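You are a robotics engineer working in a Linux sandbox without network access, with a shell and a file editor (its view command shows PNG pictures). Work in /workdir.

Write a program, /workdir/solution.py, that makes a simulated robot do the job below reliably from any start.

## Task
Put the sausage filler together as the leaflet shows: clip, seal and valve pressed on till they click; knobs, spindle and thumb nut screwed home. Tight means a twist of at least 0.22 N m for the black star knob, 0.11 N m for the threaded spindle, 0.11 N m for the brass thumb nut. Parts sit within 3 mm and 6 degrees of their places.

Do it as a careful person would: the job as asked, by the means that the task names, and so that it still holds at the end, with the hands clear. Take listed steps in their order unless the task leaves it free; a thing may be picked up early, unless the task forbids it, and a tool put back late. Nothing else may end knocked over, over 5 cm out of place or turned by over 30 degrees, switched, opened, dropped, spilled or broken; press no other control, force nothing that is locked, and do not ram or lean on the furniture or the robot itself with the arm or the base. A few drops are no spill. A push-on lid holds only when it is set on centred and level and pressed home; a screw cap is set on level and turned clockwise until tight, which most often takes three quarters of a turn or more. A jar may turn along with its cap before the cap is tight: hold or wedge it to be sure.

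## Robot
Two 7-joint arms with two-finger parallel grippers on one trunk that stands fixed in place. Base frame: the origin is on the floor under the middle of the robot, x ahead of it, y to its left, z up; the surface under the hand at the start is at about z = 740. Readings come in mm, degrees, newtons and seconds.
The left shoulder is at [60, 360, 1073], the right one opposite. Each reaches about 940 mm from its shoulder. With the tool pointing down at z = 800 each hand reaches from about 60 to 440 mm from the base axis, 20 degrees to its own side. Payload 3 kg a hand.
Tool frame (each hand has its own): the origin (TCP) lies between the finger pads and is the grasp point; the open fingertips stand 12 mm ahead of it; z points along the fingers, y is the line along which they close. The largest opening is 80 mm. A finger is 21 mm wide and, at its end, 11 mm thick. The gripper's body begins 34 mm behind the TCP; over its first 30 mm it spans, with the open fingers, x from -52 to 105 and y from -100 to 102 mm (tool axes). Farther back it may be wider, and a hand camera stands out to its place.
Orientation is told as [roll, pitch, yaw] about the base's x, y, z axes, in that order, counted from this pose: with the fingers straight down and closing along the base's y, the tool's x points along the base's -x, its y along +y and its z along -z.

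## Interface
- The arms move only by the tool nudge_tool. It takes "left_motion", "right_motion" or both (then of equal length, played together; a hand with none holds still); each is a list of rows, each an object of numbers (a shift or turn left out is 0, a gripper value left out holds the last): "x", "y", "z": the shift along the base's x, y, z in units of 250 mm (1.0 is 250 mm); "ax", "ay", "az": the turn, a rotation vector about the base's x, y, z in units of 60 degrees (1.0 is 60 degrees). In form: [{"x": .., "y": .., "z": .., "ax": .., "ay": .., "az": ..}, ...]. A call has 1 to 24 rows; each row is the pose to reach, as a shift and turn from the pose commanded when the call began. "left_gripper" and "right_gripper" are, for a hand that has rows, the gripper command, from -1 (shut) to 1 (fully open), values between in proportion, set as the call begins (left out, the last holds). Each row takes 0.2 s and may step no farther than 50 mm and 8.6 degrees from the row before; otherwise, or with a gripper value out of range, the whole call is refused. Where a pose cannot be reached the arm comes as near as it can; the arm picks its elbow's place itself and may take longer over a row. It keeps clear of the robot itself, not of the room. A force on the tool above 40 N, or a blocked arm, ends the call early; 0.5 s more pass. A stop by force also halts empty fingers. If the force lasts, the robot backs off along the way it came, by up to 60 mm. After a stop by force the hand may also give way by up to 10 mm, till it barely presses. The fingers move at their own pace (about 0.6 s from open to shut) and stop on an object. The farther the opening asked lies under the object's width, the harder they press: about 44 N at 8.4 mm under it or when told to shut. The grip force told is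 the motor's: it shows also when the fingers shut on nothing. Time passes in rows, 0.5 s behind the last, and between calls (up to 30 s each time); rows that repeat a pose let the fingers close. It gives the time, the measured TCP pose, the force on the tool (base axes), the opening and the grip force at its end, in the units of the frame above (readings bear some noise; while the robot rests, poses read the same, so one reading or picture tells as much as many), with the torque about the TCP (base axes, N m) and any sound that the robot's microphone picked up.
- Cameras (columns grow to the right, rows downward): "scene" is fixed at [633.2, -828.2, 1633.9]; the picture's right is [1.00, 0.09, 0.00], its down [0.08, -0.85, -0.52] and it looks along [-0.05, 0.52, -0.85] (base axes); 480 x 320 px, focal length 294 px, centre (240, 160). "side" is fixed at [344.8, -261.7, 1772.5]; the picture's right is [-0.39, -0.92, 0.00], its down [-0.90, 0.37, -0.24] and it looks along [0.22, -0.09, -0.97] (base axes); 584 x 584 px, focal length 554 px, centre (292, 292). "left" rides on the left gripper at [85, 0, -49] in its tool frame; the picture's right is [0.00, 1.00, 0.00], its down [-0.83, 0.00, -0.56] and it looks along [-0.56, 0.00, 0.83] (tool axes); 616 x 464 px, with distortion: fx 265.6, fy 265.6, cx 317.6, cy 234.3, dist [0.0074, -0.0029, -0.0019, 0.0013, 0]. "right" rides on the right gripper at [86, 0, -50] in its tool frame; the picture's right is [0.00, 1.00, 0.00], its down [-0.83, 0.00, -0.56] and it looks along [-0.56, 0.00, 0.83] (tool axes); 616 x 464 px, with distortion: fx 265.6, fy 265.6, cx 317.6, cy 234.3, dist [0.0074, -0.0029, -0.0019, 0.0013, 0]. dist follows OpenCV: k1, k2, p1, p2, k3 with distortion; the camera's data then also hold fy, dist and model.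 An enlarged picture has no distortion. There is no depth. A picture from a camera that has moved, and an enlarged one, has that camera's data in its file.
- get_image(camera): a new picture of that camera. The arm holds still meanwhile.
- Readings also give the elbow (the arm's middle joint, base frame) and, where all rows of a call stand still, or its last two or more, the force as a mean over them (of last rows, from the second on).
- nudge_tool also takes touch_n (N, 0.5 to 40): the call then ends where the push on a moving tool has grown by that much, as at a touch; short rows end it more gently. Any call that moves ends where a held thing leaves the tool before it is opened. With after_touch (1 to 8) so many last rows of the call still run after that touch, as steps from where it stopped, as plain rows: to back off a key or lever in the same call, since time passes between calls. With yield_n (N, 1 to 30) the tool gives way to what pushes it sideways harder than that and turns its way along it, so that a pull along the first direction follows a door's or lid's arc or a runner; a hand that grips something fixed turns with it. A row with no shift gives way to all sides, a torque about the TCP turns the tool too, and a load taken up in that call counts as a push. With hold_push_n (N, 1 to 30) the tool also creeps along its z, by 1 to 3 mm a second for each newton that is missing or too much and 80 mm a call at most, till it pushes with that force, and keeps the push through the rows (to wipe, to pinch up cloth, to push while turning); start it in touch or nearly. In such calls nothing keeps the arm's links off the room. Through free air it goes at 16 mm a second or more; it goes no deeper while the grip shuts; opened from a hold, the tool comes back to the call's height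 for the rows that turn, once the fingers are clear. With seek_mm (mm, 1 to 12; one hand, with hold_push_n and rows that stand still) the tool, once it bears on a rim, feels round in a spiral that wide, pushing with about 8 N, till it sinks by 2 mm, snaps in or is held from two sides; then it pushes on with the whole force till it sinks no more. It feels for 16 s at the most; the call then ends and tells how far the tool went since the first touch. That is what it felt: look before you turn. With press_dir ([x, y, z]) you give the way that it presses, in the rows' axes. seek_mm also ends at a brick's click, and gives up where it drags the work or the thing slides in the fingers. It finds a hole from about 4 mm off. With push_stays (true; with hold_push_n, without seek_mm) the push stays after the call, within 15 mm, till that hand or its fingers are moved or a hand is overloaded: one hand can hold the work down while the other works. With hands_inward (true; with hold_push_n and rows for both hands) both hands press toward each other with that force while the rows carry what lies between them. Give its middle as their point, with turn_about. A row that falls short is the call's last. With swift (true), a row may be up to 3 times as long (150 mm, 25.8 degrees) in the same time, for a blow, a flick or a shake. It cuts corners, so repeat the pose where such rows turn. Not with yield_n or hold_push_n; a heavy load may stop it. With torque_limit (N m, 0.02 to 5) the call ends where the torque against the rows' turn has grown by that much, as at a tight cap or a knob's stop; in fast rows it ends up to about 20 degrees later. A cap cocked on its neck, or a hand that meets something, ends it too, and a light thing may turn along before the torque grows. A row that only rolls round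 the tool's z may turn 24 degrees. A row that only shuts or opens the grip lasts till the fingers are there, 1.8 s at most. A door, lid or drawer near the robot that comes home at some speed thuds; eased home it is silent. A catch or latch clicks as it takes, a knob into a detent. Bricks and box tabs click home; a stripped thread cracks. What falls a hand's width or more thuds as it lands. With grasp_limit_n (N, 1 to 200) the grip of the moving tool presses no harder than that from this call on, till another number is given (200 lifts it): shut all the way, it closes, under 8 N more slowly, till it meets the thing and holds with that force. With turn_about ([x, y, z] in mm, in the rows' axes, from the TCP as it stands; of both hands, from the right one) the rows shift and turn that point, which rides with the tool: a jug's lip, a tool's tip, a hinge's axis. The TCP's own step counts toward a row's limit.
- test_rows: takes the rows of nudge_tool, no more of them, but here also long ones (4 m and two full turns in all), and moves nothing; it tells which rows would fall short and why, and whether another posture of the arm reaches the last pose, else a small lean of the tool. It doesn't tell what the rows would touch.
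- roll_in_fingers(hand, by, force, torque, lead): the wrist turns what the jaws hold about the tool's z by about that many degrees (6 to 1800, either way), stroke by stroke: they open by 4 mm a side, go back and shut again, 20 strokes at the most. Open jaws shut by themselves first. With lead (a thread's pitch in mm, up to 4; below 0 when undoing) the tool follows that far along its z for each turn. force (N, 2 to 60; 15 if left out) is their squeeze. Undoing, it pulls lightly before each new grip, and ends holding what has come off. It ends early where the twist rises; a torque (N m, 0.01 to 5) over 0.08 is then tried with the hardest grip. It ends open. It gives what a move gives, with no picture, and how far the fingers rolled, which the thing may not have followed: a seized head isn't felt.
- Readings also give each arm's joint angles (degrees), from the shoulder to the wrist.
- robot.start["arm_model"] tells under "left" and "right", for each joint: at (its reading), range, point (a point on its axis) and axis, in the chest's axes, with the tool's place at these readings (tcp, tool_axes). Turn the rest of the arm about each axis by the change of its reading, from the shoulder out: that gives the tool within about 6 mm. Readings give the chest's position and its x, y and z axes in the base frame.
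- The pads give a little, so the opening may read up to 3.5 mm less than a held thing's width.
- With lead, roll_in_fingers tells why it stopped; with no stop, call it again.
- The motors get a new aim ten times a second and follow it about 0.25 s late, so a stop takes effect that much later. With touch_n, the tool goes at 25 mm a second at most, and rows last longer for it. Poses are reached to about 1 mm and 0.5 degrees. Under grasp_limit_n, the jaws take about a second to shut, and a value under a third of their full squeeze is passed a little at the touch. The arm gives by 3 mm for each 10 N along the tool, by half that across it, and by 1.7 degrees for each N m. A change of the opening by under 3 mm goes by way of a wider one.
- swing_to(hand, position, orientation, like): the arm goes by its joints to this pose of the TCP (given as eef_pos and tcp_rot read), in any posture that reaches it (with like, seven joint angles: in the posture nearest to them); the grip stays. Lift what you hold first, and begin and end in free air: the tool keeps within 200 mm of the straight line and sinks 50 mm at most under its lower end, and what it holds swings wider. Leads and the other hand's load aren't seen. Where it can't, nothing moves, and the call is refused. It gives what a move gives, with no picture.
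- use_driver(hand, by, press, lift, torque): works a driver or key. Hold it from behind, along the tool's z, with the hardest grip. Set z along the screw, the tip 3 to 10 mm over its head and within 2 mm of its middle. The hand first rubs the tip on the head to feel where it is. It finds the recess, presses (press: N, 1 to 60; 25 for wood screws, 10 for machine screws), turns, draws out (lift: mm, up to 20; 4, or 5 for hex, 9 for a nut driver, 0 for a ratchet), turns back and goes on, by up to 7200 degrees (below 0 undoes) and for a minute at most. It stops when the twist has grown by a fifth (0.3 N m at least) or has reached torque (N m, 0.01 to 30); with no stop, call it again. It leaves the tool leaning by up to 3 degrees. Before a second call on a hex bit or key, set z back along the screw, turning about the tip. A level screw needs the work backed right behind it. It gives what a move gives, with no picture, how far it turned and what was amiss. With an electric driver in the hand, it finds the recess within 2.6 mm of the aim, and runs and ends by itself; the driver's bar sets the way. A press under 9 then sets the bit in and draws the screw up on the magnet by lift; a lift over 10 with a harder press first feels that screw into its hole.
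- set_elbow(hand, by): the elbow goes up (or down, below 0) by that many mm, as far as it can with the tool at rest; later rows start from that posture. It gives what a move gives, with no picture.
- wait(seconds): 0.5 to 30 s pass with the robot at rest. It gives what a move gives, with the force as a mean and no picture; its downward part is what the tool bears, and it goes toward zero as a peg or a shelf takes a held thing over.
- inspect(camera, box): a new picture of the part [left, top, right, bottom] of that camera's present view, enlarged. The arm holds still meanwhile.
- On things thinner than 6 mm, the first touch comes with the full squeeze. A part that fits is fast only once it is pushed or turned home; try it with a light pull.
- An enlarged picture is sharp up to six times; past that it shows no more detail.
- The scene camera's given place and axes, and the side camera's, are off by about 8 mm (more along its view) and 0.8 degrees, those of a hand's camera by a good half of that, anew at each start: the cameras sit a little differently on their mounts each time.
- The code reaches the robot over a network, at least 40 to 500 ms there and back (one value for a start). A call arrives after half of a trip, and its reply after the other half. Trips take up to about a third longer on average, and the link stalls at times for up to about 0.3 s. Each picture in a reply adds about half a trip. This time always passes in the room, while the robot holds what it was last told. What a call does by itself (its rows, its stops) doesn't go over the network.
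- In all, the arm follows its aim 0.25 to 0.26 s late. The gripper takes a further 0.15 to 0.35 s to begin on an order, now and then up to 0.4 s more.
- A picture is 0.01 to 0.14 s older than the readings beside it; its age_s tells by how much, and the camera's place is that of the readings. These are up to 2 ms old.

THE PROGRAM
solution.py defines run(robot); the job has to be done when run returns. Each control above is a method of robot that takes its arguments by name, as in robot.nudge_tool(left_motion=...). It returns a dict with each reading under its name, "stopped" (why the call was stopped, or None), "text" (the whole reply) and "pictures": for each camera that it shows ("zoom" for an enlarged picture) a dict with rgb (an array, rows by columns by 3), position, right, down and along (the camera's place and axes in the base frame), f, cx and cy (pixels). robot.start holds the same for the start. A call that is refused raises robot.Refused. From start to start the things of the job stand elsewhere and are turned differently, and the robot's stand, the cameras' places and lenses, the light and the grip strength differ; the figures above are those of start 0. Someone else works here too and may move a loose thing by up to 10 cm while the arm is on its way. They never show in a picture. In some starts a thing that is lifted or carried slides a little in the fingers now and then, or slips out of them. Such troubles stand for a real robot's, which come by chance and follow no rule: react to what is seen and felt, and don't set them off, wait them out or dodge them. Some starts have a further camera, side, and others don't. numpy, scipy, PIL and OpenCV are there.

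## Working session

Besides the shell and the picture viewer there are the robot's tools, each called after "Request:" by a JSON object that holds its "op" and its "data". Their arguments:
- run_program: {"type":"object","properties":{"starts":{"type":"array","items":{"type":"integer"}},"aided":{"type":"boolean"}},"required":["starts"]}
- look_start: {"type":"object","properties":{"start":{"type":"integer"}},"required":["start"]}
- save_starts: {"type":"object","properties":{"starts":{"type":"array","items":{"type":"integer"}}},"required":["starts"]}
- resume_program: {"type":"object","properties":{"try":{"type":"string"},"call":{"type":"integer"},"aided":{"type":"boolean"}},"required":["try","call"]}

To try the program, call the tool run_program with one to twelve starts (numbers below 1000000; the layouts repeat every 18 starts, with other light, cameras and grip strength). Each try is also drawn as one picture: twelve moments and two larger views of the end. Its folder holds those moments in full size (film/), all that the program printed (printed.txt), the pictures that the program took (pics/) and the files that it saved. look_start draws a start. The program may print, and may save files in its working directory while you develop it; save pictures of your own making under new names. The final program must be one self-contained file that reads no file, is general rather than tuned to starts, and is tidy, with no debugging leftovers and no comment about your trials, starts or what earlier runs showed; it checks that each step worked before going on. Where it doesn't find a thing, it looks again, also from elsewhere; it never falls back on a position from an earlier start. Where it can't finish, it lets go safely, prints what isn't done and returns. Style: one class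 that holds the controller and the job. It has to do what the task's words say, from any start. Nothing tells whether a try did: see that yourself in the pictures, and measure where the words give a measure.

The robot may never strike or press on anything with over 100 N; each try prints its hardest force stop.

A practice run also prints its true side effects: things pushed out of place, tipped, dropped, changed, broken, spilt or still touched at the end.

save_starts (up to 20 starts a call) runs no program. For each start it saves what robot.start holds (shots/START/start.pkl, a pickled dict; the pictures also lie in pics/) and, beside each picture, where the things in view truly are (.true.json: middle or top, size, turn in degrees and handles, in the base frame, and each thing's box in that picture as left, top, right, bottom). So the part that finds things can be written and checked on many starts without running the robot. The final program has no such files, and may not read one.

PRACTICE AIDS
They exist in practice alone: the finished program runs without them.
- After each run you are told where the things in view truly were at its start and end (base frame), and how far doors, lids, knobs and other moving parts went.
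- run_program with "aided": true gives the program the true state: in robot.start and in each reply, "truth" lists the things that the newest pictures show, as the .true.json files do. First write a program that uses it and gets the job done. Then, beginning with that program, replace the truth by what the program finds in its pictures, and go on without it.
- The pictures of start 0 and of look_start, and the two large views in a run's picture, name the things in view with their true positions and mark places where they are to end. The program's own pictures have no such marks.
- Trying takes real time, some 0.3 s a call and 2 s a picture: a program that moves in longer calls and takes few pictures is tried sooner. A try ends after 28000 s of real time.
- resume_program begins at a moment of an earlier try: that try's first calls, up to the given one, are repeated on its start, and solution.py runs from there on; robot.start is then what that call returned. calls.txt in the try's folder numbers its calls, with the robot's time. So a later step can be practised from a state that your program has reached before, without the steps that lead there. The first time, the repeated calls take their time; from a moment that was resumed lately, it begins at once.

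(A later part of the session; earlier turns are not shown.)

```bash
cd /workdir; cat src/i_handling.py
```

```text
    # ---------------------------------------------------------------------------------------- handling

    def take_hold(self, name, T, grip):
        """Comes down on a thing that is at T and shuts the fingers on it."""
        grasp = T @ grip.pose
        touched = self.move(hover(T, grip, 22), step=8, touch_n=8)
        if not touched:
            self.settle(hover(T, grip, 22))
            touched = self.move(grasp, step=4, touch_n=6)
        if not touched:
            self.settle(grasp)
            self.set_jaws(0, grasp_limit_n=200)
            if abs(self.width - grip.width) < 3:
                return
            self.set_jaws(grip.opening)
        self.lost.add("block" if self.holder.get(name) == "block" else name)
        raise RuntimeError(f"the fingers do not get the {name} as they should")

    def hold(self, name, grip, rest):
        """Notes that a part is now in the hand; rest is how it is to lie if it must be put away."""
        miss = apply(inv(self.at.pop(name) @ grip.pose), self.tool[:3, 3])
        self.held = Record(name=name, grip=grip.pose @ shift(*miss * (1, 0, 1)), rest=rest, width=grip.width,
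                           release=grip.release, seats=grip.seats, turning=grip.turning)

    def pick(self, name, grip):
        if not self.arm.calibrated:
            self.calibrate(name)
        before = self.at[name]
        self.travel(hover(before, grip, 55), grip.opening, glance=True)
        self.measure(name)
        T = self.at[name]
        if gap(before, T) > 4 and np.isinf(self.pick_cost(name, T, grip, self.points([name]))):
            raise RuntimeError(f"the {name} needs another grip")
        self.take_hold(name, T, grip)
        self.hold(name, grip, T if grip.turning else PARTS[name].rest)
        if self.holder.pop(name, None):
            self.move(shift(*42 * T[:3, 2]) @ self.tool, step=4)
        else:
            self.move(raised(self.tool, 32), step=8)
        self.check_load([self.look_at(name, self.load)])

    def take_over(self, take):
        """The right hand takes the part that the left holds out, and the left draws back."""
        name, T, headlong = self.held.name, self.load, Record(**{**vars(take), "turning": True})
        try:
            with self.acting("right"):
                self.travel(hover(T, headlong, 150), take.opening)
                self.move(hover(T, headlong, 55), touch_n=8)
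                view = self.look_at(name, T)
            self.check_load([self.look_at(name, T), view])
            T = self.load
            with self.acting("right"):
                self.take_hold(name, T, headlong)
        except RuntimeError:
            self.back_out("right")
            raise
        self.let_go()
        self.arm = self.arms["right"]
        self.hold(name, take, PARTS[name].rest)
        self.back_out("left")

    def back_out(self, hand):
        """Draws that empty hand back along its fingers, and parks it."""
        with self.acting(hand):
            self.move(self.tool @ shift(z=-130), step=10)
            self.park()

    def hand_over(self, name, takes):
        """Turns a fallen part by passing it from the left hand to the right, and tells whether it could."""
        points = self.points([name])
        with self.acting("left"):
            ways = [(cost + self.pick_cost(name, self.at[name], way[0], points), *way)
                    for cost, *way in self.handovers(name, takes)[:400]]
        for _, give, take, T in sorted((way for way in ways if np.isfinite(way[0])), key=lambda way: way[0])[:20]:
            self.use("left")
            grasp = self.at[name] @ give.pose
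            with self.acting("right"):
                possible = self.reaches([T @ take.pose @ shift(z=-150), T @ take.pose])
            if possible and self.reaches([grasp, raised(grasp, 60), T @ give.pose, T @ give.pose @ shift(z=-130)]):
                self.pick(name, give)
                self.travel(T @ self.held.grip)
                self.take_over(take)
                return True
        self.use("right")
        return False

    def let_go(self):
        held, self.at[self.held.name], self.held = self.held, self.load, None
        self.set_jaws(held.release)

    def set_down(self, T):
        """Lowers the part in the hand on to the table at that pose, and leaves it."""
        name, turned = self.held.name, self.held.turning
        self.travel(raised(T @ self.held.grip, 25))
        self.check_load([self.look_at(name, self.load)])
        if lean_of(T @ self.held.grip) > 60 or headroom(T @ self.held.grip, self.table)[1] < 2:
            T = raised(self.load, self.table - apply(self.load, PARTS[name].shape.cloud)[:, 2].min())
        if not self.move(raised(T @ self.held.grip, 10), step=4, touch_n=8):
            self.move(raised(T @ self.held.grip, -10), step=2, touch_n=5)
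        self.let_go()
        self.at[name] = T
        self.rise(55)
        if not turned:
            self.measure(name)
        elif not self.examine(name, self.cloud(name).mean(0)):
            self.lost.add(name)
            raise RuntimeError(f"the {name} did not stay where it was set down")

    def set_aside(self, name, wanted=None):
        """Moves a loose part to a free place, or first a neighbour that leaves no room for the hand."""
        neighbours = [other for other in self.loose() if other != name and gap(self.at[other], self.at[name]) < 190]
        neighbours.sort(key=lambda other: gap(self.at[other], self.at[name]))
        for other, hand in itertools.product([name] * (name in self.loose()) + neighbours, ("right", "left")):
            cleared = [name] + (neighbours[:neighbours.index(other) + 1] if other != name else [])
            usual = [grip for grip in PARTS[other].grips if grip.seats and not grip.handicap]
            with self.acting(hand):
                if other != name and (self.picks(name, self.points([name]))
                                      or not self.picks(name, self.points(cleared))):
                    continue
                plans = self.plan_aside(other, wanted if wanted and other == name else usual)
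            for grip, T in plans:
                self.use(hand)
                grasp = self.at[other] @ grip.pose
                if self.reaches([grasp, raised(grasp, 60), T @ grip.pose]):
                    self.pick(other, grip)
                    self.set_down(T)
                    self.use("right")
                    return
        raise RuntimeError(f"there is no way to take the {name}")

    def pivot_base(self, side, path):
        """Lifts one end of the base a little by its post and swings it round the feet of the other end."""
        grip = self.post_grip(path, side, self.points(self.family("base")))
        if grip is None:
            raise RuntimeError("there is no room to take the base by its post")
        self.travel(raised(path[0] @ grip.pose, 60), grip.opening, glance=True)
        self.check_filler([self.look(apply(path[0], (0, 0, 70)), 260)])
        path = pivoting(self.at["base"], side, wrap(yaw_of(path[-1]) - yaw_of(path[0])), 5.5)
        self.take_hold("base", path[0], grip)
        hold = inv(path[0]) @ self.tool
        try:
            self.follow([raised(B @ hold, 8) for B in path[:1] + path + path[-1:]] + [raised(path[-1] @ hold, 2)])
        finally:
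            base = self.tool @ inv(hold)
            self.displace("base", shift(*base[:2, 3], path[0][2, 3]) @ spin(yaw_of(base)) @ inv(self.at["base"]))
            self.set_jaws(grip.opening)
            self.rise(65)
        self.measure("base", reach=22)

    def make_room(self):
        """Walks the base, and sets parts aside, until the filler can be built."""
        stations = []
        for _ in range(20):
            pivots, blockers, self.reserved = self.plan_base(stations)
            if blockers:
                self.set_aside(min(blockers, key=lambda name: (not self.picks(name, self.points([name])),
                                                               gap(self.at[name], self.tool))))
            elif pivots:
                stations.append(self.at["base"])
                self.pivot_base(*pivots[0])
            else:
                return
        raise RuntimeError("the base does not get to a place with enough room")

    # ---------------------------------------------------------------------------------------- fitting

    def fetch(self, name):
        """Takes a part by a grip with which it can be seated."""
        for _ in range(7):
            if PARTS[name].mark is not None and not PARTS[name].thread and not self.fallen(name):
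                self.study(name)
            seatings = sorted(self.seatings(name), key=lambda entry: entry[0])
            if not seatings:
                raise RuntimeError(f"there is no room to seat the {name}")
            points, start, wanted = self.points([name]), self.at[name], [grip for _, grip, _ in seatings]
            if self.fallen(name):
                if not self.ways_up(name, self.picks(name, points)) and self.hand_over(name, wanted):
                    return
                seatings = []
            options = [(cost + self.pick_cost(name, start, grip, points), grip, turn) for cost, grip, turn in seatings]
            for cost, grip, turn in sorted(options, key=lambda entry: entry[0])[:6]:
                grasp, end = start @ grip.pose, self.seat_of(name) @ spin(turn) @ shift(z=PARTS[name].entry) @ grip.pose
                if np.isfinite(cost) and self.reaches([grasp, raised(grasp, 55), end]):
                    self.pick(name, grip)
                    return
            self.set_aside(name, wanted)
        raise RuntimeError(f"the {name} does not come to lie so that it can be taken")

    def aim(self, turn, depth, offset=(0, 0)):
        """The tool's pose that has the part in the hand that far out of its seat."""
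        return self.seat_of(self.held.name) @ shift(*offset, depth) @ spin(turn) @ self.held.grip

    def line_up(self, depth):
        """Holds the part that far before its seat, as measured there, and gives the turn at which it goes in."""
        name, turn = self.held.name, None
        for _ in range(4):
            last, (turn, cost) = turn, self.best_turn(name, self.held.grip, self.held.release - 5, self.points(), {})
            if np.isinf(cost):
                self.held.seats = False
                raise RuntimeError(f"the {name} has slid too far in the fingers")
            target = self.aim(turn, depth)
            if last is not None and gap(self.tool, target) < 4 and angle_between(self.tool, target) < 4:
                break
            if gap(self.tool, target) > 30 or angle_between(self.tool, target) > 30:
                self.dismiss_observer()
                self.travel(raised(target, 25))
            self.settle(target)
            self.gauge()
        return turn

    def push_home(self):
        """Pushes the part in the hand gently into its seat and tells whether it got there; if not, backs off."""
        spec, way = PARTS[self.held.name], -self.seat_of(self.held.name)[:3, 2]

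        def short():
            return (self.seat_of(self.held.name) - self.load)[:3, 3] @ way - spec.stop

        def push(force):
            self.move(shift(*way * (short() + 3 + force / 2)) @ self.tool, step=0.6 + force / 40, touch_n=force)

        self.clicked = False
        for force in (3, 4, 6, 9):
            push(force)
            if self.clicked or short() < spec.play / 2 or (force > 3 and short() + spec.stop > spec.entry - 0.8):
                break
        for force in (spec.press, 1.5 * spec.press) if spec.press and short() < 7 else ():
            if not self.clicked:
                push(force)
        if (self.clicked and spec.clicks or short() < spec.play) and (not spec.thread or self.start_thread()):
            return True
        self.move(shift(*-way * (spec.entry + 4 - spec.stop - short())) @ self.tool, step=3)
        return False

    def insert(self, name):
        """Brings the part in the hand into its seat, feeling round where it was measured; gives its pose there."""
        spec = PARTS[name]
        wiggles = spec.wiggle * np.array((0, 1, -1, 2, -2) if spec.wiggle else (0,))
        for radius, count in ((0, 1), (0, len(wiggles)), (1.1, 6), (2.2, 8)):
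            turn = self.line_up(spec.entry + (7 if not self.watching else 4))
            for angle, wiggle in zip(np.arange(count) * 360 / count, itertools.cycle(wiggles[:3 if radius else 5])):
                offset = apply(spin(angle), (radius, 0, 0))[:2]
                self.settle(self.aim(turn + wiggle, spec.entry + 4, offset))
                if self.push_home():
                    return self.seat_of(name) @ spin(turn + wiggle)
        self.held.seats = False
        raise RuntimeError(f"the {name} does not go in")

    def press_seal(self):
        """Presses the seal, which has dropped into the barrel, down with both fingertips until it clicks."""
        tools = [self.at["piston"] @ shift(z=15 + 12) @ spin(angle) @ DOWN for angle in ALL_ROUND]
        points = self.points(["barrel", "piston", "seal"])
        tool = min(tools, key=lambda T: burden(self.arm, [T], hand_boxes(43), points, self.table, (0, 3))
                   + norm(turn_of(T @ inv(self.tool))) / 60)
        if gap(self.tool, tool) > 70:
            self.travel(raised(tool, 55))
        self.move(raised(tool, 55), far=True, opening=43)
        self.settle(raised(tool, 22))
        for force in (6, 20):
            if not self.clicked:
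                self.move(raised(tool, -9), step=1.5, touch_n=force)
        if not self.clicked and self.tool[2, 3] - tool[2, 3] > 1.2:
            self.at["seal"] = raised(self.seat_of("seal"), self.tool[2, 3] - tool[2, 3])
            raise RuntimeError("the seal does not click")

    def stroke(self, angle, lead=0, **options):
        """Rolls the upright tool clockwise, following a thread of that pitch."""
        start, count = self.tool, int(abs(angle) / 23.5) + 1
        return self.follow([raised(about(start[:3, 3], -a) @ start, -lead * a / 360)
                            for a in np.arange(1, count + 1) * angle / count], **options)

    def screw(self, name):
        """Runs a threaded part that stands in its seat down, stroke by stroke, and tightens it."""
        spec, grip, centre = PARTS[name].thread, PARTS[name].grips[0], self.at[name][:2, 3]
        home = self.seat_of(name)[2, 3] + grip.pose[2, 3]

        def wound():
            return self.now[self.arm.hand + "_joint angles"][6]

        def straighten():
            upright = tool_pose((*centre, max(self.tool[2, 3], home - 1)), yaw_of(self.tool @ DOWN))
            if gap(upright, self.tool) > 0.8 or lean_of(self.tool) > 0.8:
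                self.move(upright)

        for _ in range(16):
            if wound() < 80:
                self.set_jaws(0, grasp_limit_n=12)
                if abs(self.width - grip.width) > 4:
                    self.set_jaws(grip.release)
                    self.lost.add(name)
                    raise RuntimeError(f"the {name} is not between the fingers")
                if self.stroke(100 - wound(), spec.lead, torque_limit=spec.limit) and self.tool[2, 3] - home < 3:
                    break
            self.set_jaws(grip.release)
            self.stroke(-60 * ((200 + wound()) // 60))
            straighten()
        self.follow([self.tool], grasp_limit_n=200)
        for _ in range(8):
            reply = self.call("roll_in_fingers", hand=self.arm.hand, by=240, torque=spec.torque)
            self.track(self.tool, 9 * np.eye(3))
            if "rose to the torque" in reply["text"]:
                return
            straighten()
        raise RuntimeError(f"the {name} does not get tight")

    def start_thread(self):
        """Turns the part in the hand into its thread as far as the arm can, and tries it with a light pull."""
        start, centre, lead = self.tool, self.load[:3, 3], PARTS[self.held.name].thread.lead
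        boxes, points, path = hand_boxes(self.held.release), self.points(), []
        for angle in range(0, 162, 7):
            tool = raised(about(centre, -angle) @ start, -0.5 - lead * angle / 360)
            if path and np.isinf(burden(self.arm, [tool], boxes, points, self.table, (2, 5))):
                break
            path.append(tool)
        self.follow(path, torque_limit=0.3)
        held = self.move(raised(self.tool, 3.5), step=0.5, touch_n=3)
        if not held:
            self.move(raised(self.tool, -4), step=0.5, touch_n=3)
        return held

    def regrip(self, name):
        """Sets the open fingers round a threaded part that stands in its seat, straight from above."""
        points = self.points([name])
        upright = [grip for grip in PARTS[name].grips if grip.seats and lean_of(grip.pose) < 1]
        grip = min(upright, key=lambda grip: self.pick_cost(name, self.at[name], grip, points))
        self.travel(raised(self.at[name] @ grip.pose, 50), grip.opening)
        self.inspect_seat(name)
        self.take_hold(name, self.at[name], grip)

    def mount(self, name):
        """One step of the leaflet, taken up wherever an earlier go at it left off."""
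        spec, seated = PARTS[name], self.holder.get(name) == PARTS[name].parent
        if self.held and (self.held.name != name or not self.held.seats):
            self.put_away()
        self.use("right")
        if seated and spec.thread:
            self.regrip(name)
        elif not (seated and name == "seal" and gap(self.at[name], self.seat_of(name)) < 21):
            if not self.held:
                if name in ("barrel", "nozzle", "clip") and not seated:
                    self.make_room()
                self.fetch(name)
            place = self.insert(name)
            aslant = spec.thread and (lean_of(self.tool) > 3 or norm((self.load - self.tool)[:2, 3]) > 1.5)
            if aslant or not spec.thread:
                self.let_go()
            self.held, self.at[name], self.holder[name] = None, raised(place, spec.stop), spec.parent
            if aslant:
                self.rise(50)
                self.regrip(name)
        if spec.thread:
            self.screw(name)
            self.set_jaws(spec.grips[0].release)
        if name == "seal":
            self.rise(20)
            self.press_seal()
        self.rise(60)
        if spec.clicks and self.clicked:
            self.at[name] = self.seat_of(name) @ spin(yaw_of(inv(self.seat_of(name)) @ self.at[name]))
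        elif self.inspect_seat(name) > (1.2 if name == "nozzle" else 2.5):
            raise RuntimeError(f"the {name} does not sit in its place")
        self.dismiss_observer()
        if spec.mark is not None:
            self.study(name)

    # ---------------------------------------------------------------------------------------- the whole

    def put_away(self):
        """Leaves the part in the hand on a free place of the table."""
        name, load = self.held.name, self.load
        rest = rested(PARTS[name].shape, spin(yaw_of(load @ inv(self.held.rest))) @ self.held.rest)
        radius = norm(apply(rest, PARTS[name].shape.cloud)[:, :2], axis=1).max()
        boxes, points = hand_boxes(self.held.release), self.points()
        for spot in self.free_spots(radius, load[:3, 3]):
            for angle in (0, 45, -45, 90, -90):
                T = shift(*spot) @ spin(angle) @ rest
                if np.isfinite(burden(self.arm, [T @ self.held.grip], boxes, points, self.table - 7, (3, 4))):
                    self.set_down(T)
                    return
        raise RuntimeError(f"there is no free place for the {name}")

    def in_seat(self, name):
        """Looks whether a part that was last near its seat is in it."""
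        spec, last = PARTS[name], self.at[name]
        if name not in STEPS[:len(self.done) + 1] or gap(last, self.seat_of(name)) > 70:
            return False
        self.at[name] = self.seat_of(name) @ shift(z=spec.stop) @ spin(yaw_of(inv(self.seat_of(name)) @ last))
        self.travel(self.viewpoint(self.cloud(name).mean(0), 220, 62, -45), 80)
        try:
            self.inspect_seat(name, least=0.57)
        except RuntimeError:
            self.at[name] = last
            return False
        finally:
            self.dismiss_observer()
        self.holder[name] = spec.parent
        return True

    def recover(self):
        """Gets the hand clear, and looks for whatever is not where it was thought to be."""
        height = np.clip(self.table + 330 - self.tool[2, 3], 0, 50)
        self.move(within_reach(self.arm, raised(self.tool, height)), step=6, touch_n=15)
        self.dismiss_observer()
        if self.lost and self.held:
            self.put_away()
        for name in sorted(self.lost):
            self.use("right")
            if not self.in_seat(name):
                self.holder.pop(name, None)
                self.search_table(name, self.at[name][:3, 3])
            self.lost.discard(name)

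    def attempt(self, step, *arguments):
        for tries in itertools.count(1):
            try:
                if tries > 1:
                    self.recover()
                return step(*arguments)
            except (RuntimeError, ValueError, LookupError) as trouble:
                if tries == 10:
                    raise
                print(f"Trying again, since {trouble}.")

    def withdraw(self):
        if self.held:
            self.put_away()
        self.dismiss_observer()
        self.park()

    def run(self):
        try:
            self.arm = self.arms["left"]
            self.attempt(self.use, "right")
            self.attempt(self.survey)
            for name in STEPS:
                self.attempt(self.mount, name)
                self.done.append(name)
            print("The filler is put together.")
        except Exception as trouble:
            print(f"Giving up, since {trouble}. Not done:", ", ".join(STEPS[len(self.done):]))
        try:
            self.lost.clear()
            self.attempt(self.withdraw)
        except Exception as trouble:
            print(f"The hand is not clear, since {trouble}.")


def run(robot):
    FillerJob(robot).run()
```

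```bash
cd /workdir; cat src/f_planning.py src/c_parts.py; cat dev.py; cat sol_full.py; sed -n 272,296p src/g_job.py
```

```text
# ------------------------------------------------------------------------------------ reach and room
# The hand is a set of rounded boxes in the tool's frame, mirrored in y and endless toward the wrist.
# Each is given as: x from, x to, y from, y to, z of its front, rounding.

HAND = np.array([(-32, 32, -102, 102, -33, 0), (0, 0, 52, 52, -80, 57), (-53, 0, -17, 17, -44, 0),
                 (72, 108, -17, 17, -48, 0), (25, 75, -17, 17, -67, 0)], float)
FINGERS = np.array([(-10.5, 10.5, 0, 12, 12, 0), (-11, 11, 0, 17, -5, 0), (-12, 12, 0, 29, -17, 0)], float)


def tool_pose(place, yaw, lean=0):
    return shift(*place) @ spin(yaw) @ pitch(lean) @ DOWN


def raised(T, height):
    return shift(z=height) @ T


def lean_of(tool):
    return tilt_of(tool @ DOWN)


def wrist_of(arm, tool):
    """Where the tool's axis meets the arm, and where the forearm begins."""
    axis = tool[:3, 2]
    flange = tool[:3, 3] - 207 * axis
    out = flange - arm.shoulder
    out -= axis * (out @ axis)
    return flange, flange - 88 * out / norm(out)


def azimuth(arm, tool):
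    return bearing(wrist_of(arm, tool)[0] - arm.shoulder)


def twist(arm, tool):
    """How far the last joint is wound from the middle of its range."""
    return wrap(yaw_of(tool @ DOWN) - azimuth(arm, tool) - 45 * arm.side)


def strain(arm, tool):
    """Nothing for a pose that the arm takes with ease, and infinite for one beyond it."""
    stretch = norm(wrist_of(arm, tool)[1] - arm.shoulder)
    spare = min((714 - stretch) / 25, (stretch - 205) / 40, (154 - abs(twist(arm, tool))) / 30)
    return np.inf if spare < 0 else 4 * max(0, 1 - spare)


def within_reach(arm, tool):
    """The pose, drawn toward the shoulder or pushed from it as far as the arm needs."""
    for _ in range(3):
        out = wrist_of(arm, tool)[1] - arm.shoulder
        tool = shift(*out[:2] / norm(out[:2]) * (np.clip(norm(out), 235, 708) - norm(out))) @ tool
    return tool


def route(start, end, step, turn=None):
    """Poses along a straight line; turn is the change of heading, by default the shorter way round."""
    headings = [yaw_of(T @ DOWN) for T in (start, end)]
    leans = [turn_of(spin(-heading) @ T @ DOWN) for heading, T in zip(headings, (start, end))]
    turn = wrap(headings[1] - headings[0]) if turn is None else turn
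    count = int(max(gap(start, end) / step, (abs(turn) + norm(leans[1] - leans[0])) / 8)) + 1
    return [shift(*start[:3, 3] + share * (end - start)[:3, 3]) @ spin(headings[0] + share * turn)
            @ pose(turn=leans[0] + share * (leans[1] - leans[0])) @ DOWN for share in np.arange(1, count + 1) / count]


def crossing(arm, start, end, step):
    """A route that keeps within reach and does not wind the last joint past its ends."""
    turn = twist(arm, end) - twist(arm, start) + wrap(azimuth(arm, end) - azimuth(arm, start))
    return [within_reach(arm, T) for T in route(start, end, step, turn)]


def hand_boxes(opening, load=None):
    """The boxes of the fingers, of a load given by its points in the tool's frame, and of the body."""
    boxes = [FINGERS + np.array([0, 0, 1, 1, 0, 0]) * opening / 2]
    if load is not None:
        side = abs(load[:, 1]).max()
        boxes.append([(load[:, 0].min(), load[:, 0].max(), -side, side, load[:, 2].max(), 0)])
    return np.vstack([*boxes, HAND])


def distances(tool, boxes, points):
    """From each point to each box; below zero inside."""
    x, y, z = apply(inv(tool), points).T[..., None]
    x0, x1, y0, y1, front, rounding = boxes.T
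    excess = np.array([np.maximum(x0 - x, x - x1), np.maximum(y0 - abs(y), abs(y) - y1), z - front])
    return np.sqrt((excess.clip(0) ** 2).sum(0)) + excess.max(0).clip(max=0) - rounding


def clearance(arm, tool, boxes, points):
    """The least distances of the points from the fingers or their load, and from the rest of the arm."""
    flange, wrist = wrist_of(arm, tool)
    forearm = (arm.shoulder - wrist) / norm(arm.shoulder - wrist) + 0.45 * UP
    links = np.array([flange + 40 * tool[:3, 2], wrist, wrist + 80 * forearm, wrist + 160 * forearm])
    high = points[points[:, 2] > links[:, 2].min() - 130]
    near = points[(abs(points - tool[:3, 3] + 40 * tool[:3, 2]) < (190, 190, 230)).all(1)]
    least = distances(tool, boxes, near).min(0, initial=60)
    body = min(least[-len(HAND):].min(), norm(high[:, None] - links, axis=2).min(initial=130) - 70)
    return least[:-len(HAND)].min(), body


def headroom(tool, table):
    """How far the fingertips and the hand's body stay above the table."""
    x0, x1, _, y1, front, rounding = hand_boxes(40).T
    up = tool[2, :3]
    lowest = tool[2, 3] + np.minimum(x0 * up[0], x1 * up[0]) - y1 * abs(up[1]) + front * up[2] - rounding - table
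    return lowest[0], lowest[-len(HAND):].min()


def burden(arm, tools, boxes, points, table, margins):
    """How awkward it is to take each of the poses in turn; infinite if the margins can't be kept."""
    cost = max(strain(arm, tool) for tool in tools)
    if np.isinf(cost) or (np.array(headroom(tools[0], table)) < (1.4, 8)).any():
        return np.inf
    spare = np.min([clearance(arm, tool, boxes, points) for tool in tools], axis=0) - margins
    return cost + (np.array([12, 24]) / (spare + 3)).sum() if spare.min() >= 0 else np.inf


def hover(T, grip, distance):
    """The tool's pose that far before it takes a part that is at T."""
    return T @ grip.pose @ shift(z=-distance) if grip.turning else raised(T @ grip.pose, distance)


def turning_grips(name, T, table):
    """The grips by which a fallen part can be taken with the line between the fingers level, the steepest first."""
    found = []
    for place in (place for place in PARTS[name].waists if abs((T @ place.frame)[2, 1]) < 0.14):
        for grip in grips(place.frame, (0,), place.width, min(place.width + 20, 80), place.leans, turning=True):
            tool = T @ grip.pose
            lift = max(0, 2 - headroom(tool, table)[0])
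            grip.pose, grip.seats = inv(T) @ raised(tool, lift), False
            found += [grip] * int(lean_of(tool) < 68 and lift < 10 and headroom(raised(tool, lift), table)[1] > 8)
    return sorted(found, key=lambda grip: lean_of(T @ grip.pose))


def room_between(give, take):
    """How much room two hands have to spare while both are on a part; below zero they are too close."""
    spare = []
    for one, other in ((give, take), (take, give)):
        bodies = hand_bodies(one.pose, one.width + 6) + [(CAMERA_ARM, one.pose)]
        points = np.vstack([apply(T, np.vstack([shape.cloud, shape.vertices])) for shape, T in bodies])
        for opening in (other.width, other.opening):
            least = distances(other.pose, hand_boxes(opening), points).min(0)
            spare += [least[:len(FINGERS)].min() - 2.5, (least[len(FINGERS):].min() - 8) / 2]
    return min(spare)


def meetings(give, take, place):
    """Poses of a part at a place in which the left hand comes to it from the left and the right from the right."""
    left, right = give.pose[:3, 2], take.pose[:3, 2]
    across, down = right - left, right + left + 0.01 * take.pose[:3, 0]
    T = np.eye(4)
    T[:3, :3] = Rotation.align_vectors([(0, 1, 0), -UP], [across, down], [np.inf, 1])[0].as_matrix()
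    rolls = range(0, 360, 30) if norm(down) < 0.7 else range(-90, 1, 30)
    return [shift(*place) @ pitch(roll) @ T @ shift(*-take.pose[:3, 3]) for roll in rolls]


def tipping(shape, grip, heading):
    """Poses in which a held shape can be left on the table so that it comes to rest upright."""
    poses = [rested(shape, tool_pose((0, 0, 0), heading, lean) @ inv(grip)) for lean in range(-150, 151, 3)]
    heights = np.pad([apply(T, shape.cloud.mean(0))[2] for T in poses], 1, constant_values=np.inf)
    ends = np.arange(len(poses)) + np.argmin([heights[:-2], heights[1:-1], heights[2:]], axis=0) - 1
    for _ in range(7):
        ends = ends[ends]
    return [poses[k] for k in range(32, 69) if ends[k - 2] == ends[k + 2] and tilt_of(poses[ends[k]]) < 9
            and (np.array(headroom(poses[k] @ grip, 0)) > (1.5, 8.5)).all()]


def plate_distance(base, points):
    """How far the points are from the base's plate, seen from above."""
    flat = apply(inv(base), points)[:, :2]
    return norm((abs(flat - (0, 5.5)) - (100, 56.5)).clip(0), axis=1)


def pivoting(base, side, angle, step):
    """The base's poses as the post on that side swings round the feet of the other end."""
    feet = base @ shift(-85 * side, 5.5)
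    return [feet @ spin(a) @ inv(feet) @ base for a in np.sign(angle) * span(0, abs(angle), step)]


def in_sweep(path, points):
    """Whether the base's plate comes too close to the points as it goes along the path."""
    near = points[norm(points[:, :2] - path[0][:2, 3], axis=1) < 300]
    if not len(near):
        return False
    least = [plate_distance(base, near).min() for base in path]
    return min(least[1:]) < min(14, least[0] - 2)


# ---------------------------------------------------------------------------------------------- parts

def part(shape, colours, parent=None, seat=None, **more):
    """What the job knows of a part.

    colours: the shapes by whose colour it is found.  parent, seat: its place in the leaflet.
    repeat: the turn about its z that leaves it looking the same, 0 if any does.  entry, stop: how far from
    its seat it first meets the filler and how far from it a light push leaves it; play: how much farther
    that may seem; press: the push in N that takes it home from there.  mark: the point that tells its turn.
    upright: it is seated with the tool straight down.  margin: the room that the fingers need at its seat.
    waists: where it can be squeezed however it lies.
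    wiggle: the step by which other turns are tried if it does not go in.  sags: how it may tip in its seat.
    """
    colours = [(colours, SHAPES[shape])] if isinstance(colours, str) else colours
    usual = dict(repeat=360, rest=np.eye(4), stop=0, play=3.5, press=0, clicks=False, thread=None, mark=None,
                 upright=False, margin=-1, waists=(), wiggle=0, sags=(0,))
    return Record(shape=SHAPES[shape], colours=colours, parent=parent, seat=seat, **{**usual, **more})


def grips(frame, turns, width, opening, leans=(0, 12, -12, 24, -24, 35, -35), low=False, **more):
    """The tool's poses on a part, with the jaws' width on it, their opening before and their release after.

    low: the part is so flat that a leaning tool must stand higher, to keep its fingertips off the table.
    handicap: how much worse it is than the usual grip.  seats: it is firm enough to seat the part.
    """
    usual = dict(width=width, opening=opening, release=width + 11, handicap=0, seats=True, turning=False)
    lifts = [low * (-apply(pitch(abs(lean)), (10.5, 0, -12))[2] - 12) for lean in leans]
    return [Record(pose=spin(a) @ frame @ shift(z=lift) @ spin(b) @ pitch(lean) @ DOWN, **{**usual, **more})
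            for lean, lift in zip(leans, lifts) for a in turns for b in (0, 180)]


def waist(frame, turns, width, most=180):
    """A place at which the fingers can take a part while leaning by up to so many degrees from the frame's z."""
    return [Record(frame=frame @ spin(a), width=width, leans=range(-most, most + 1, 6)) for a in turns]


def thread(lead, limit, torque):
    """A thread's pitch, the twist in N m that ends running it down, and the twist that tightens it."""
    return Record(lead=lead, limit=limit, torque=torque)


HALF_ROUND, ALL_ROUND = range(0, 180, 15), range(0, 360, 15)
MAKESHIFT = dict(handicap=3, seats=False)
KNOB = dict(repeat=60, entry=10, stop=7, play=2.2, upright=True, thread=thread(1.25, 0.15, 0.38),
            waists=waist(shift(z=19), HALF_ROUND, 33.7) + waist(shift(z=-4.5), HALF_ROUND, 16.6),
            grips=grips(shift(z=22), (30, 90, 150), 33.7, 54, release=48)
            + grips(shift(z=22), (0, 60, 120), 33, 54, (0, 15, -15, 30, -30), **MAKESHIFT))
PARTS = {
    "base": part("base", "green", grips=grips(shift(z=129), (0, 45, 90, 135), 13.4, 34, (0, -12, -22))),
    "block": part("block", "wood"),
    "barrel": part(
        "barrel", [("meat", solid(rod(36, 70, 100)))], "base", shift(z=20), entry=22, mark=(0, -60, 30),
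        waists=[place for a in ALL_ROUND for place in waist(spin(a) @ shift(0, 38.5, 93), (0,), 5, 48)],
        grips=grips(shift(0, 39.1, 91), ALL_ROUND, 3.6, 24)),
    "nozzle": part(
        "nozzle", "white", "barrel", OUTLET @ shift(z=FLANGE), repeat=0, entry=23, play=2, press=7,
        rest=shift(z=16.7) @ pitch(96.8),
        grips=grips(shift(z=35) @ pitch(-90) @ shift(z=2.8), (0,), 19.3, 42, (0, -7, 12, -20, 25, -32), True)
        + grips(shift(z=55) @ pitch(-90) @ shift(z=5), (0,), 17.5, 40, (-7, 12, -25), True, **MAKESHIFT)
        + grips(shift(z=-12) @ pitch(-90), (0,), 20, 42, (-7, 12, -25), **MAKESHIFT)),
    "clip": part(
        "clip", "red", "barrel", shift(0, -FLANGE, 8), repeat=180, entry=31, play=0.8, press=20, clicks=True,
        waists=waist(shift(z=38), (90,), 37.4) + waist(shift(z=8), (90,), 37.4) + waist(shift(z=40), (0,), 17.5),
        grips=grips(shift(z=42), (90,), 37.4, 56, (0, 18, -18, 25, -25, 33, -33))
        + grips(shift(z=42), (0,), 17.5, 38, **MAKESHIFT)),
    "piston": part(
        "piston", "white", "barrel", shift(z=70) @ spin(-60), entry=30, mark=(HOLE, 0, 15),
        waists=waist(shift(z=3), HALF_ROUND, 72.6), grips=grips(shift(z=34), HALF_ROUND, 20.6, 40)),
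    "seal": part(
        "seal", "orange", "piston", shift(z=6), repeat=0, entry=24, stop=20, play=7, clicks=True, upright=True,
        margin=-5, grips=grips(shift(z=16), HALF_ROUND, 72.6, 80, (0,), release=80)
        + grips(shift(0, 34, 14), range(0, 360, 30), 5.2, 26, (0, 15, -15, 28, -28), **MAKESHIFT)),
    "valve": part(
        "valve", "blue", "piston", shift(HOLE, 0, 7), repeat=0, entry=8, play=0.8, press=20, clicks=True,
        margin=1, waists=waist(shift(z=8), HALF_ROUND, 11),
        grips=grips(shift(2, 0, 36), ALL_ROUND, 10.5, 28, (0, 10, -10, 18, -18, 26, -26), release=17)),
    "bridge": part(
        "bridge", "green", "base", shift(z=134), repeat=180, entry=24, wiggle=1.1, sags=(0, 8, -8),
        waists=[place for x in (40, -40) for roll, width in ((0, 20), (90, 13.5))
                for place in waist(pose((x, 0, 7), (roll, 0, 0)), (0,), width)],
        grips=grips(shift(z=14), (0,), 32.5, 54, low=True)
        + grips(shift(z=14), (18, -18), 32.5, 54, low=True, handicap=1)
        + grips(shift(32, 0, 14), (0, 180), 20, 42, low=True, handicap=2)
        + grips(shift(48, 0, 14), (0, 180), 20, 42, low=True, **MAKESHIFT)
        + [grip for a in (0, 25, -25)
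           for grip in grips(shift(POST, 0, 14) @ spin(a), (0, 180), 26, 48, (0,), handicap=6, seats=False)]),
    "knob 1": part("knob", "black", "base", shift(POST, 0, 148), **KNOB),
    "knob 2": part("knob", "black", "base", shift(-POST, 0, 148), **KNOB),
    "spindle": part(
        "spindle", [], "base", shift(z=130), repeat=90, entry=18, stop=12, play=4.8, thread=thread(3, 0.08, 0.18),
        mark=(0, 0, 101), waists=waist(shift(z=52), HALF_ROUND, 11.5),
        grips=grips(shift(z=91), HALF_ROUND, 22.7, 42, release=38)),
    "crank": part(
        "crank", [("white", solid(*CRANK_ARM)), ("black", solid(CRANK_HANDLE))], "spindle", shift(z=95.3),
        entry=23, wiggle=5, sags=(7,),
        waists=waist(shift(66, 0, 32), HALF_ROUND, 18.6) + waist(shift(42, 0, 3), (0,), 15.5),
        grips=grips(shift(z=14), (0,), 23.4, 46, low=True)
        + [grip for a in range(0, 180, 30) for grip in grips(shift(66, 0, 38) @ spin(a), (0,), 18.6, 40, **MAKESHIFT)]),
    "nut": part(
        "nut", "brass", "spindle", shift(z=108.7), repeat=0, entry=9, stop=6, play=2.2, upright=True,
        thread=thread(1, 0.08, 0.18), grips=grips(shift(z=21), HALF_ROUND, 24.1, 42, release=38),
        waists=waist(shift(z=17), HALF_ROUND, 24.1) + waist(shift(z=-5), HALF_ROUND, 16.2))}
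STEPS = [name for name, spec in PARTS.items() if spec.parent]
IN_BLOCK = dict(valve=shift(0, -30, 26), spindle=shift(0, 22, 4))
import pickle,time,os,re,traceback
import job
from job import *
from data import KEY,OFF,draw
np.set_printoptions(precision=1,suppress=True,linewidth=200)
STD=('stops so far','time','left_','right_','chest','left joints','right joints')
def short(t):
    t=' | '.join(l for l in t.split('\n') if not l.startswith(STD))
    t=re.sub(r'\(\w+ hand\): the force on the tool changed by as much as was asked[^|]*','TOUCH',t)
    return re.sub(r'; the commanded pose[^|]*','',t)
class Dev(FillerJob):
    def __init__(s,robot,state=None):
        s.n=0; s.k=0; s.truth=[]; s.t0=time.time()
        if state:
            s.__dict__.update(pickle.load(open(state,'rb'))); s.robot=robot
        else: FillerJob.__init__(s,robot)
    def say(s,*a): print(f'[{s.n} {s.now["time"]:.0f}s]',*a,flush=True,file=open('log.txt','a'))
    def dump(s,tag):
        d={k:v for k,v in s.__dict__.items() if k not in('robot','view')}; d['now']={k:v for k,v in s.now.items() if k!='pictures'}
        pickle.dump(d,open(f'state_{s.n}_{tag.replace(" ","")}.pkl','wb'))
    def call(s,control,**a):
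        s.n+=1
        r=FillerJob.call(s,control,**a)
        if control=='inspect':
            s.truth=r.get('truth') or []
            s.__dict__.setdefault('alltruth',{}).update({(t['name'],round(t['centre'][1]/40) if 'star' in t['name'] else 0):t for t in s.truth})
        elif short(r['text']) and not (control=='test_rows' and 'fall short' not in r['text']):
            s.say('   ',control.replace('nudge_tool',''),s.reading[:3,3],'w',s.width,'F',s.force,{k:v for k,v in a.items() if 'motion' not in k and k!='press_dir'},short(r['text'])[:230])
        return r
    def track(s,aim,doubt):
        print(s.n,s.arm.hand,*np.round(np.r_[(s.reading-aim)[:3,3],gap(aim,s.tool),angle_between(aim,s.tool),np.trace(doubt),np.trace(s.arm.doubt)],2),int(bool(s.now['stopped'])),file=open('track.txt','a'))
        FillerJob.track(s,aim,doubt)
    def look(s,*a):
        s.view=FillerJob.look(s,*a); s.view.n=s.n
        print(s.n,s.arm.hand,*np.round(s.view.pose[:3].ravel(),5),file=open('views.txt','a')); return s.view
    def error(s,name,T,truth=None):
        k=name.split()[0]; c=apply(T,-np.array(OFF[k]))
        ts=[t for t in (s.truth if truth is None else truth) if KEY.get(t['name'])==k]
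        if not ts: return ''
        t=min(ts,key=lambda t:norm(c-t['centre'])); rep=PARTS[name].repeat
        yaw=bearing(-T[:3,2]) if k=='nozzle' else yaw_of(T)
        rep=360 if k=='nozzle' else rep
        return f"err {c-t['centre']} yaw {(yaw-t['yaw']+rep/2)%rep-rep/2 if rep else 0:.1f} tilt {tilt_of(T):.1f}/{t['tilt']}"
    def note(s,tag,name,T,views,bodies=None,more=''):
        s.k+=1; s.say(f'  #{s.k}',tag,name,T[:3,3],f'q{LAST[0]:.2f}',s.error(name,T),more)
        others=s.bodies(s.at) if s.held and s.held.name==name else s.occluders([name] if bodies is None else s.family('base'))
        im=np.hstack([cv2.resize(draw(v,bodies or [(PARTS[name].shape,T)],others),(616,464)) for v in views])
        cv2.imwrite(f'o{s.k:03d}_{tag}_{name.replace(" ","")}.jpg',im[...,::-1])
    def measure(s,name,*a,**k):
        try: FillerJob.measure(s,name,*a,**k)
        finally: s.note('study' if k.get('closely') else 'measure',name,s.at[name],[s.view])
    def check_load(s,views,*a):
        g=s.held.grip; r=FillerJob.check_load(s,views,*a); d=inv(s.held.grip)@g
        s.note('load'+str(len(views)),s.held.name,s.load,views,more=f'slid {d[:3,3]} {turn_of(d)}'); return r
    def check_filler(s,views,*a):
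        b=s.at['base']
        try: FillerJob.check_filler(s,views,*a)
        finally: s.note('filler','base',s.at['base'],views[-1:],s.bodies(s.family('base')),f"moved {(s.at['base']-b)[:2,3]} {yaw_of(s.at['base']@inv(b)):.1f}")
    def observe(s,name,T):
        v=FillerJob.observe(s,name,T)
        if v: s.note('side','base',s.at['base'],v[1:],s.bodies(s.family('base')),f"cam {v[0].pose[:3,3]} {(v[0].pose-s.arms['left'].tool@s.arms['left'].mount)[:3,3]}")
        else: s.say('  NO SIDE VIEW',s.watching,LAST[0])
        return v
    def check_posts(s):
        b=s.at['base']; FillerJob.check_posts(s); s.note('posts','base',s.at['base'],[s.view],s.bodies(['base']),f"moved {(s.at['base']-b)[:2,3]} {yaw_of(s.at['base']@inv(b)):.1f}")
    def inspect_seat(s,name,**k):
        r=None
        try: r=FillerJob.inspect_seat(s,name,**k); return r
        finally: s.note('review',name,s.at[name],REFIT[0],more=f'off {r and round(r,1)}')
    def push_home(s):
        r=FillerJob.push_home(s); s.say('  push',r,'clicked'*s.clicked,(inv(s.seat_of(s.held.name))@s.load)[:3,3]); return r
    def start_thread(s):
        r=FillerJob.start_thread(s); s.say('  pull',r); return r
    def true_knob(s,g):
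        r=FillerJob.true_knob(s,g); s.say('knob?',g[:2,3],r is not None,LAST[:2]); return r
    def calibrate(s,name):
        FillerJob.calibrate(s,name); s.say('calibrated',s.arm.mount[:3,3],'table',round(s.table,1),LAST[0],s.error(name,s.at[name]))
    def survey(s):
        FillerJob.survey(s)
        for n in s.at: s.say('   ',n,s.at[n][:3,3],s.error(n,s.at[n],list(s.alltruth.values())))
        s.dump('survey')
    def mount(s,name,*a):
        s.dump(name); s.say('=====',name,f'real {time.time()-s.t0:.0f}s'); return FillerJob.mount(s,name,*a)
    def pick(s,name,grip):
        T=s.at[name]@grip.pose; s.say('pick',name,s.arm.hand,f'w{grip.width} twist {twist(s.arm,T):.0f} lean {lean_of(T):.0f}'); return FillerJob.pick(s,name,grip)
    def take_over(s,take):
        s.say('take over',s.held.name,s.tool[:3,3],f'lean {lean_of(s.tool):.0f}',s.now['left_joint angles']); FillerJob.take_over(s,take); s.say('taken',s.tool[:3,3],s.width)
    def set_down(s,T): s.say('set down',T[:3,3]); return FillerJob.set_down(s,T)
    def pivot_base(s,side,path): s.say('pivot',side,path[-1][:2,3],round(yaw_of(path[-1]))); return FillerJob.pivot_base(s,side,path)
    def examine(s,name,place):
        r=FillerJob.examine(s,name,place); s.note('examine',name,s.at[name],[s.view],more=f'{place} {r}'); return r
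    def search_table(s,name,*a): s.say('SEARCH',name); return FillerJob.search_table(s,name,*a)
    def attempt(s,step,*a):
        def logged(*a):
            try: return step(*a)
            except Exception as e:
                s.say('!!!!! TROUBLE',e); s.dump('trouble')
                if not isinstance(e,RuntimeError): s.say(traceback.format_exc())
                raise
        return FillerJob.attempt(s,logged,*a)
    def recover(s):
        try: FillerJob.recover(s)
        except RuntimeError as e: s.say('!!!!! IN RECOVERY',e); raise
LAST=[0,0]; REFIT=[None]
_fit,_refit=job.fit,job.refit
def fit(*a,**k):
    r=_fit(*a,**k); LAST[:]=[round(float(r.quality),2),LAST[0]]; return r
def refit(views,*a):
    REFIT[0]=views; r=_refit(views,*a); LAST[0]=r.quality; return r
job.fit,job.refit=fit,refit
import os
os.environ['OMP_NUM_THREADS']=os.environ['OPENBLAS_NUM_THREADS']='1'
import sys; sys.path.insert(0,'/workdir')
from dev import *
def run(robot):
    j=Dev(robot)
    try: j.run()
    except Exception: traceback.print_exc(file=sys.stdout); j.dump('fail')
    j.say('real',time.time()-j.t0,'cpu',time.process_time())
        if self.holder.get("valve") == name == "block":
            patches.append(("blue", SHAPES["valve"], IN_BLOCK["valve"]))
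        shape, found = self.whole(self.family(name)), []
        swing = 180 if tilt_of(spec.rest) > 10 else spec.repeat / 2
        seen = sightings(views, patches, self.table, allowed, 5 if "knob" in name else 3)
        for score, T in seen:
            if score > max(0.7, seen[0][0] - 0.22):
                near = [n for n in self.at if n not in self.family(name) and gap(self.at[n], T) < 250]
                located = locate(views, shape, T @ spec.rest, 16, swing, self.bodies(near))
                if located.quality > 0.4:
                    found.append((score + located.quality, located.pose))
        return [T for _, T in sorted(found, key=lambda pair: -pair[0])]

    def find(self, name, views):
        """Looks for a thing in wide views, on ground that no other known thing takes."""
        taken = ground_of(self.bodies(n for n in self.at if n not in self.family(name)))
        found = self.identify(name, views, self.top & (cv2.dilate(taken, disc(4)) == 0))
        if "knob" in name:
            found = sorted(found, key=lambda T: gap(T, self.at.get(name, self.at["block"])))
            found = (T for T in map(self.true_knob, found) if T is not None)
        for T in found:
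            if name in self.at:
                self.displace(name, T @ inv(self.at[name]))
            self.at[name] = T
            return True
```

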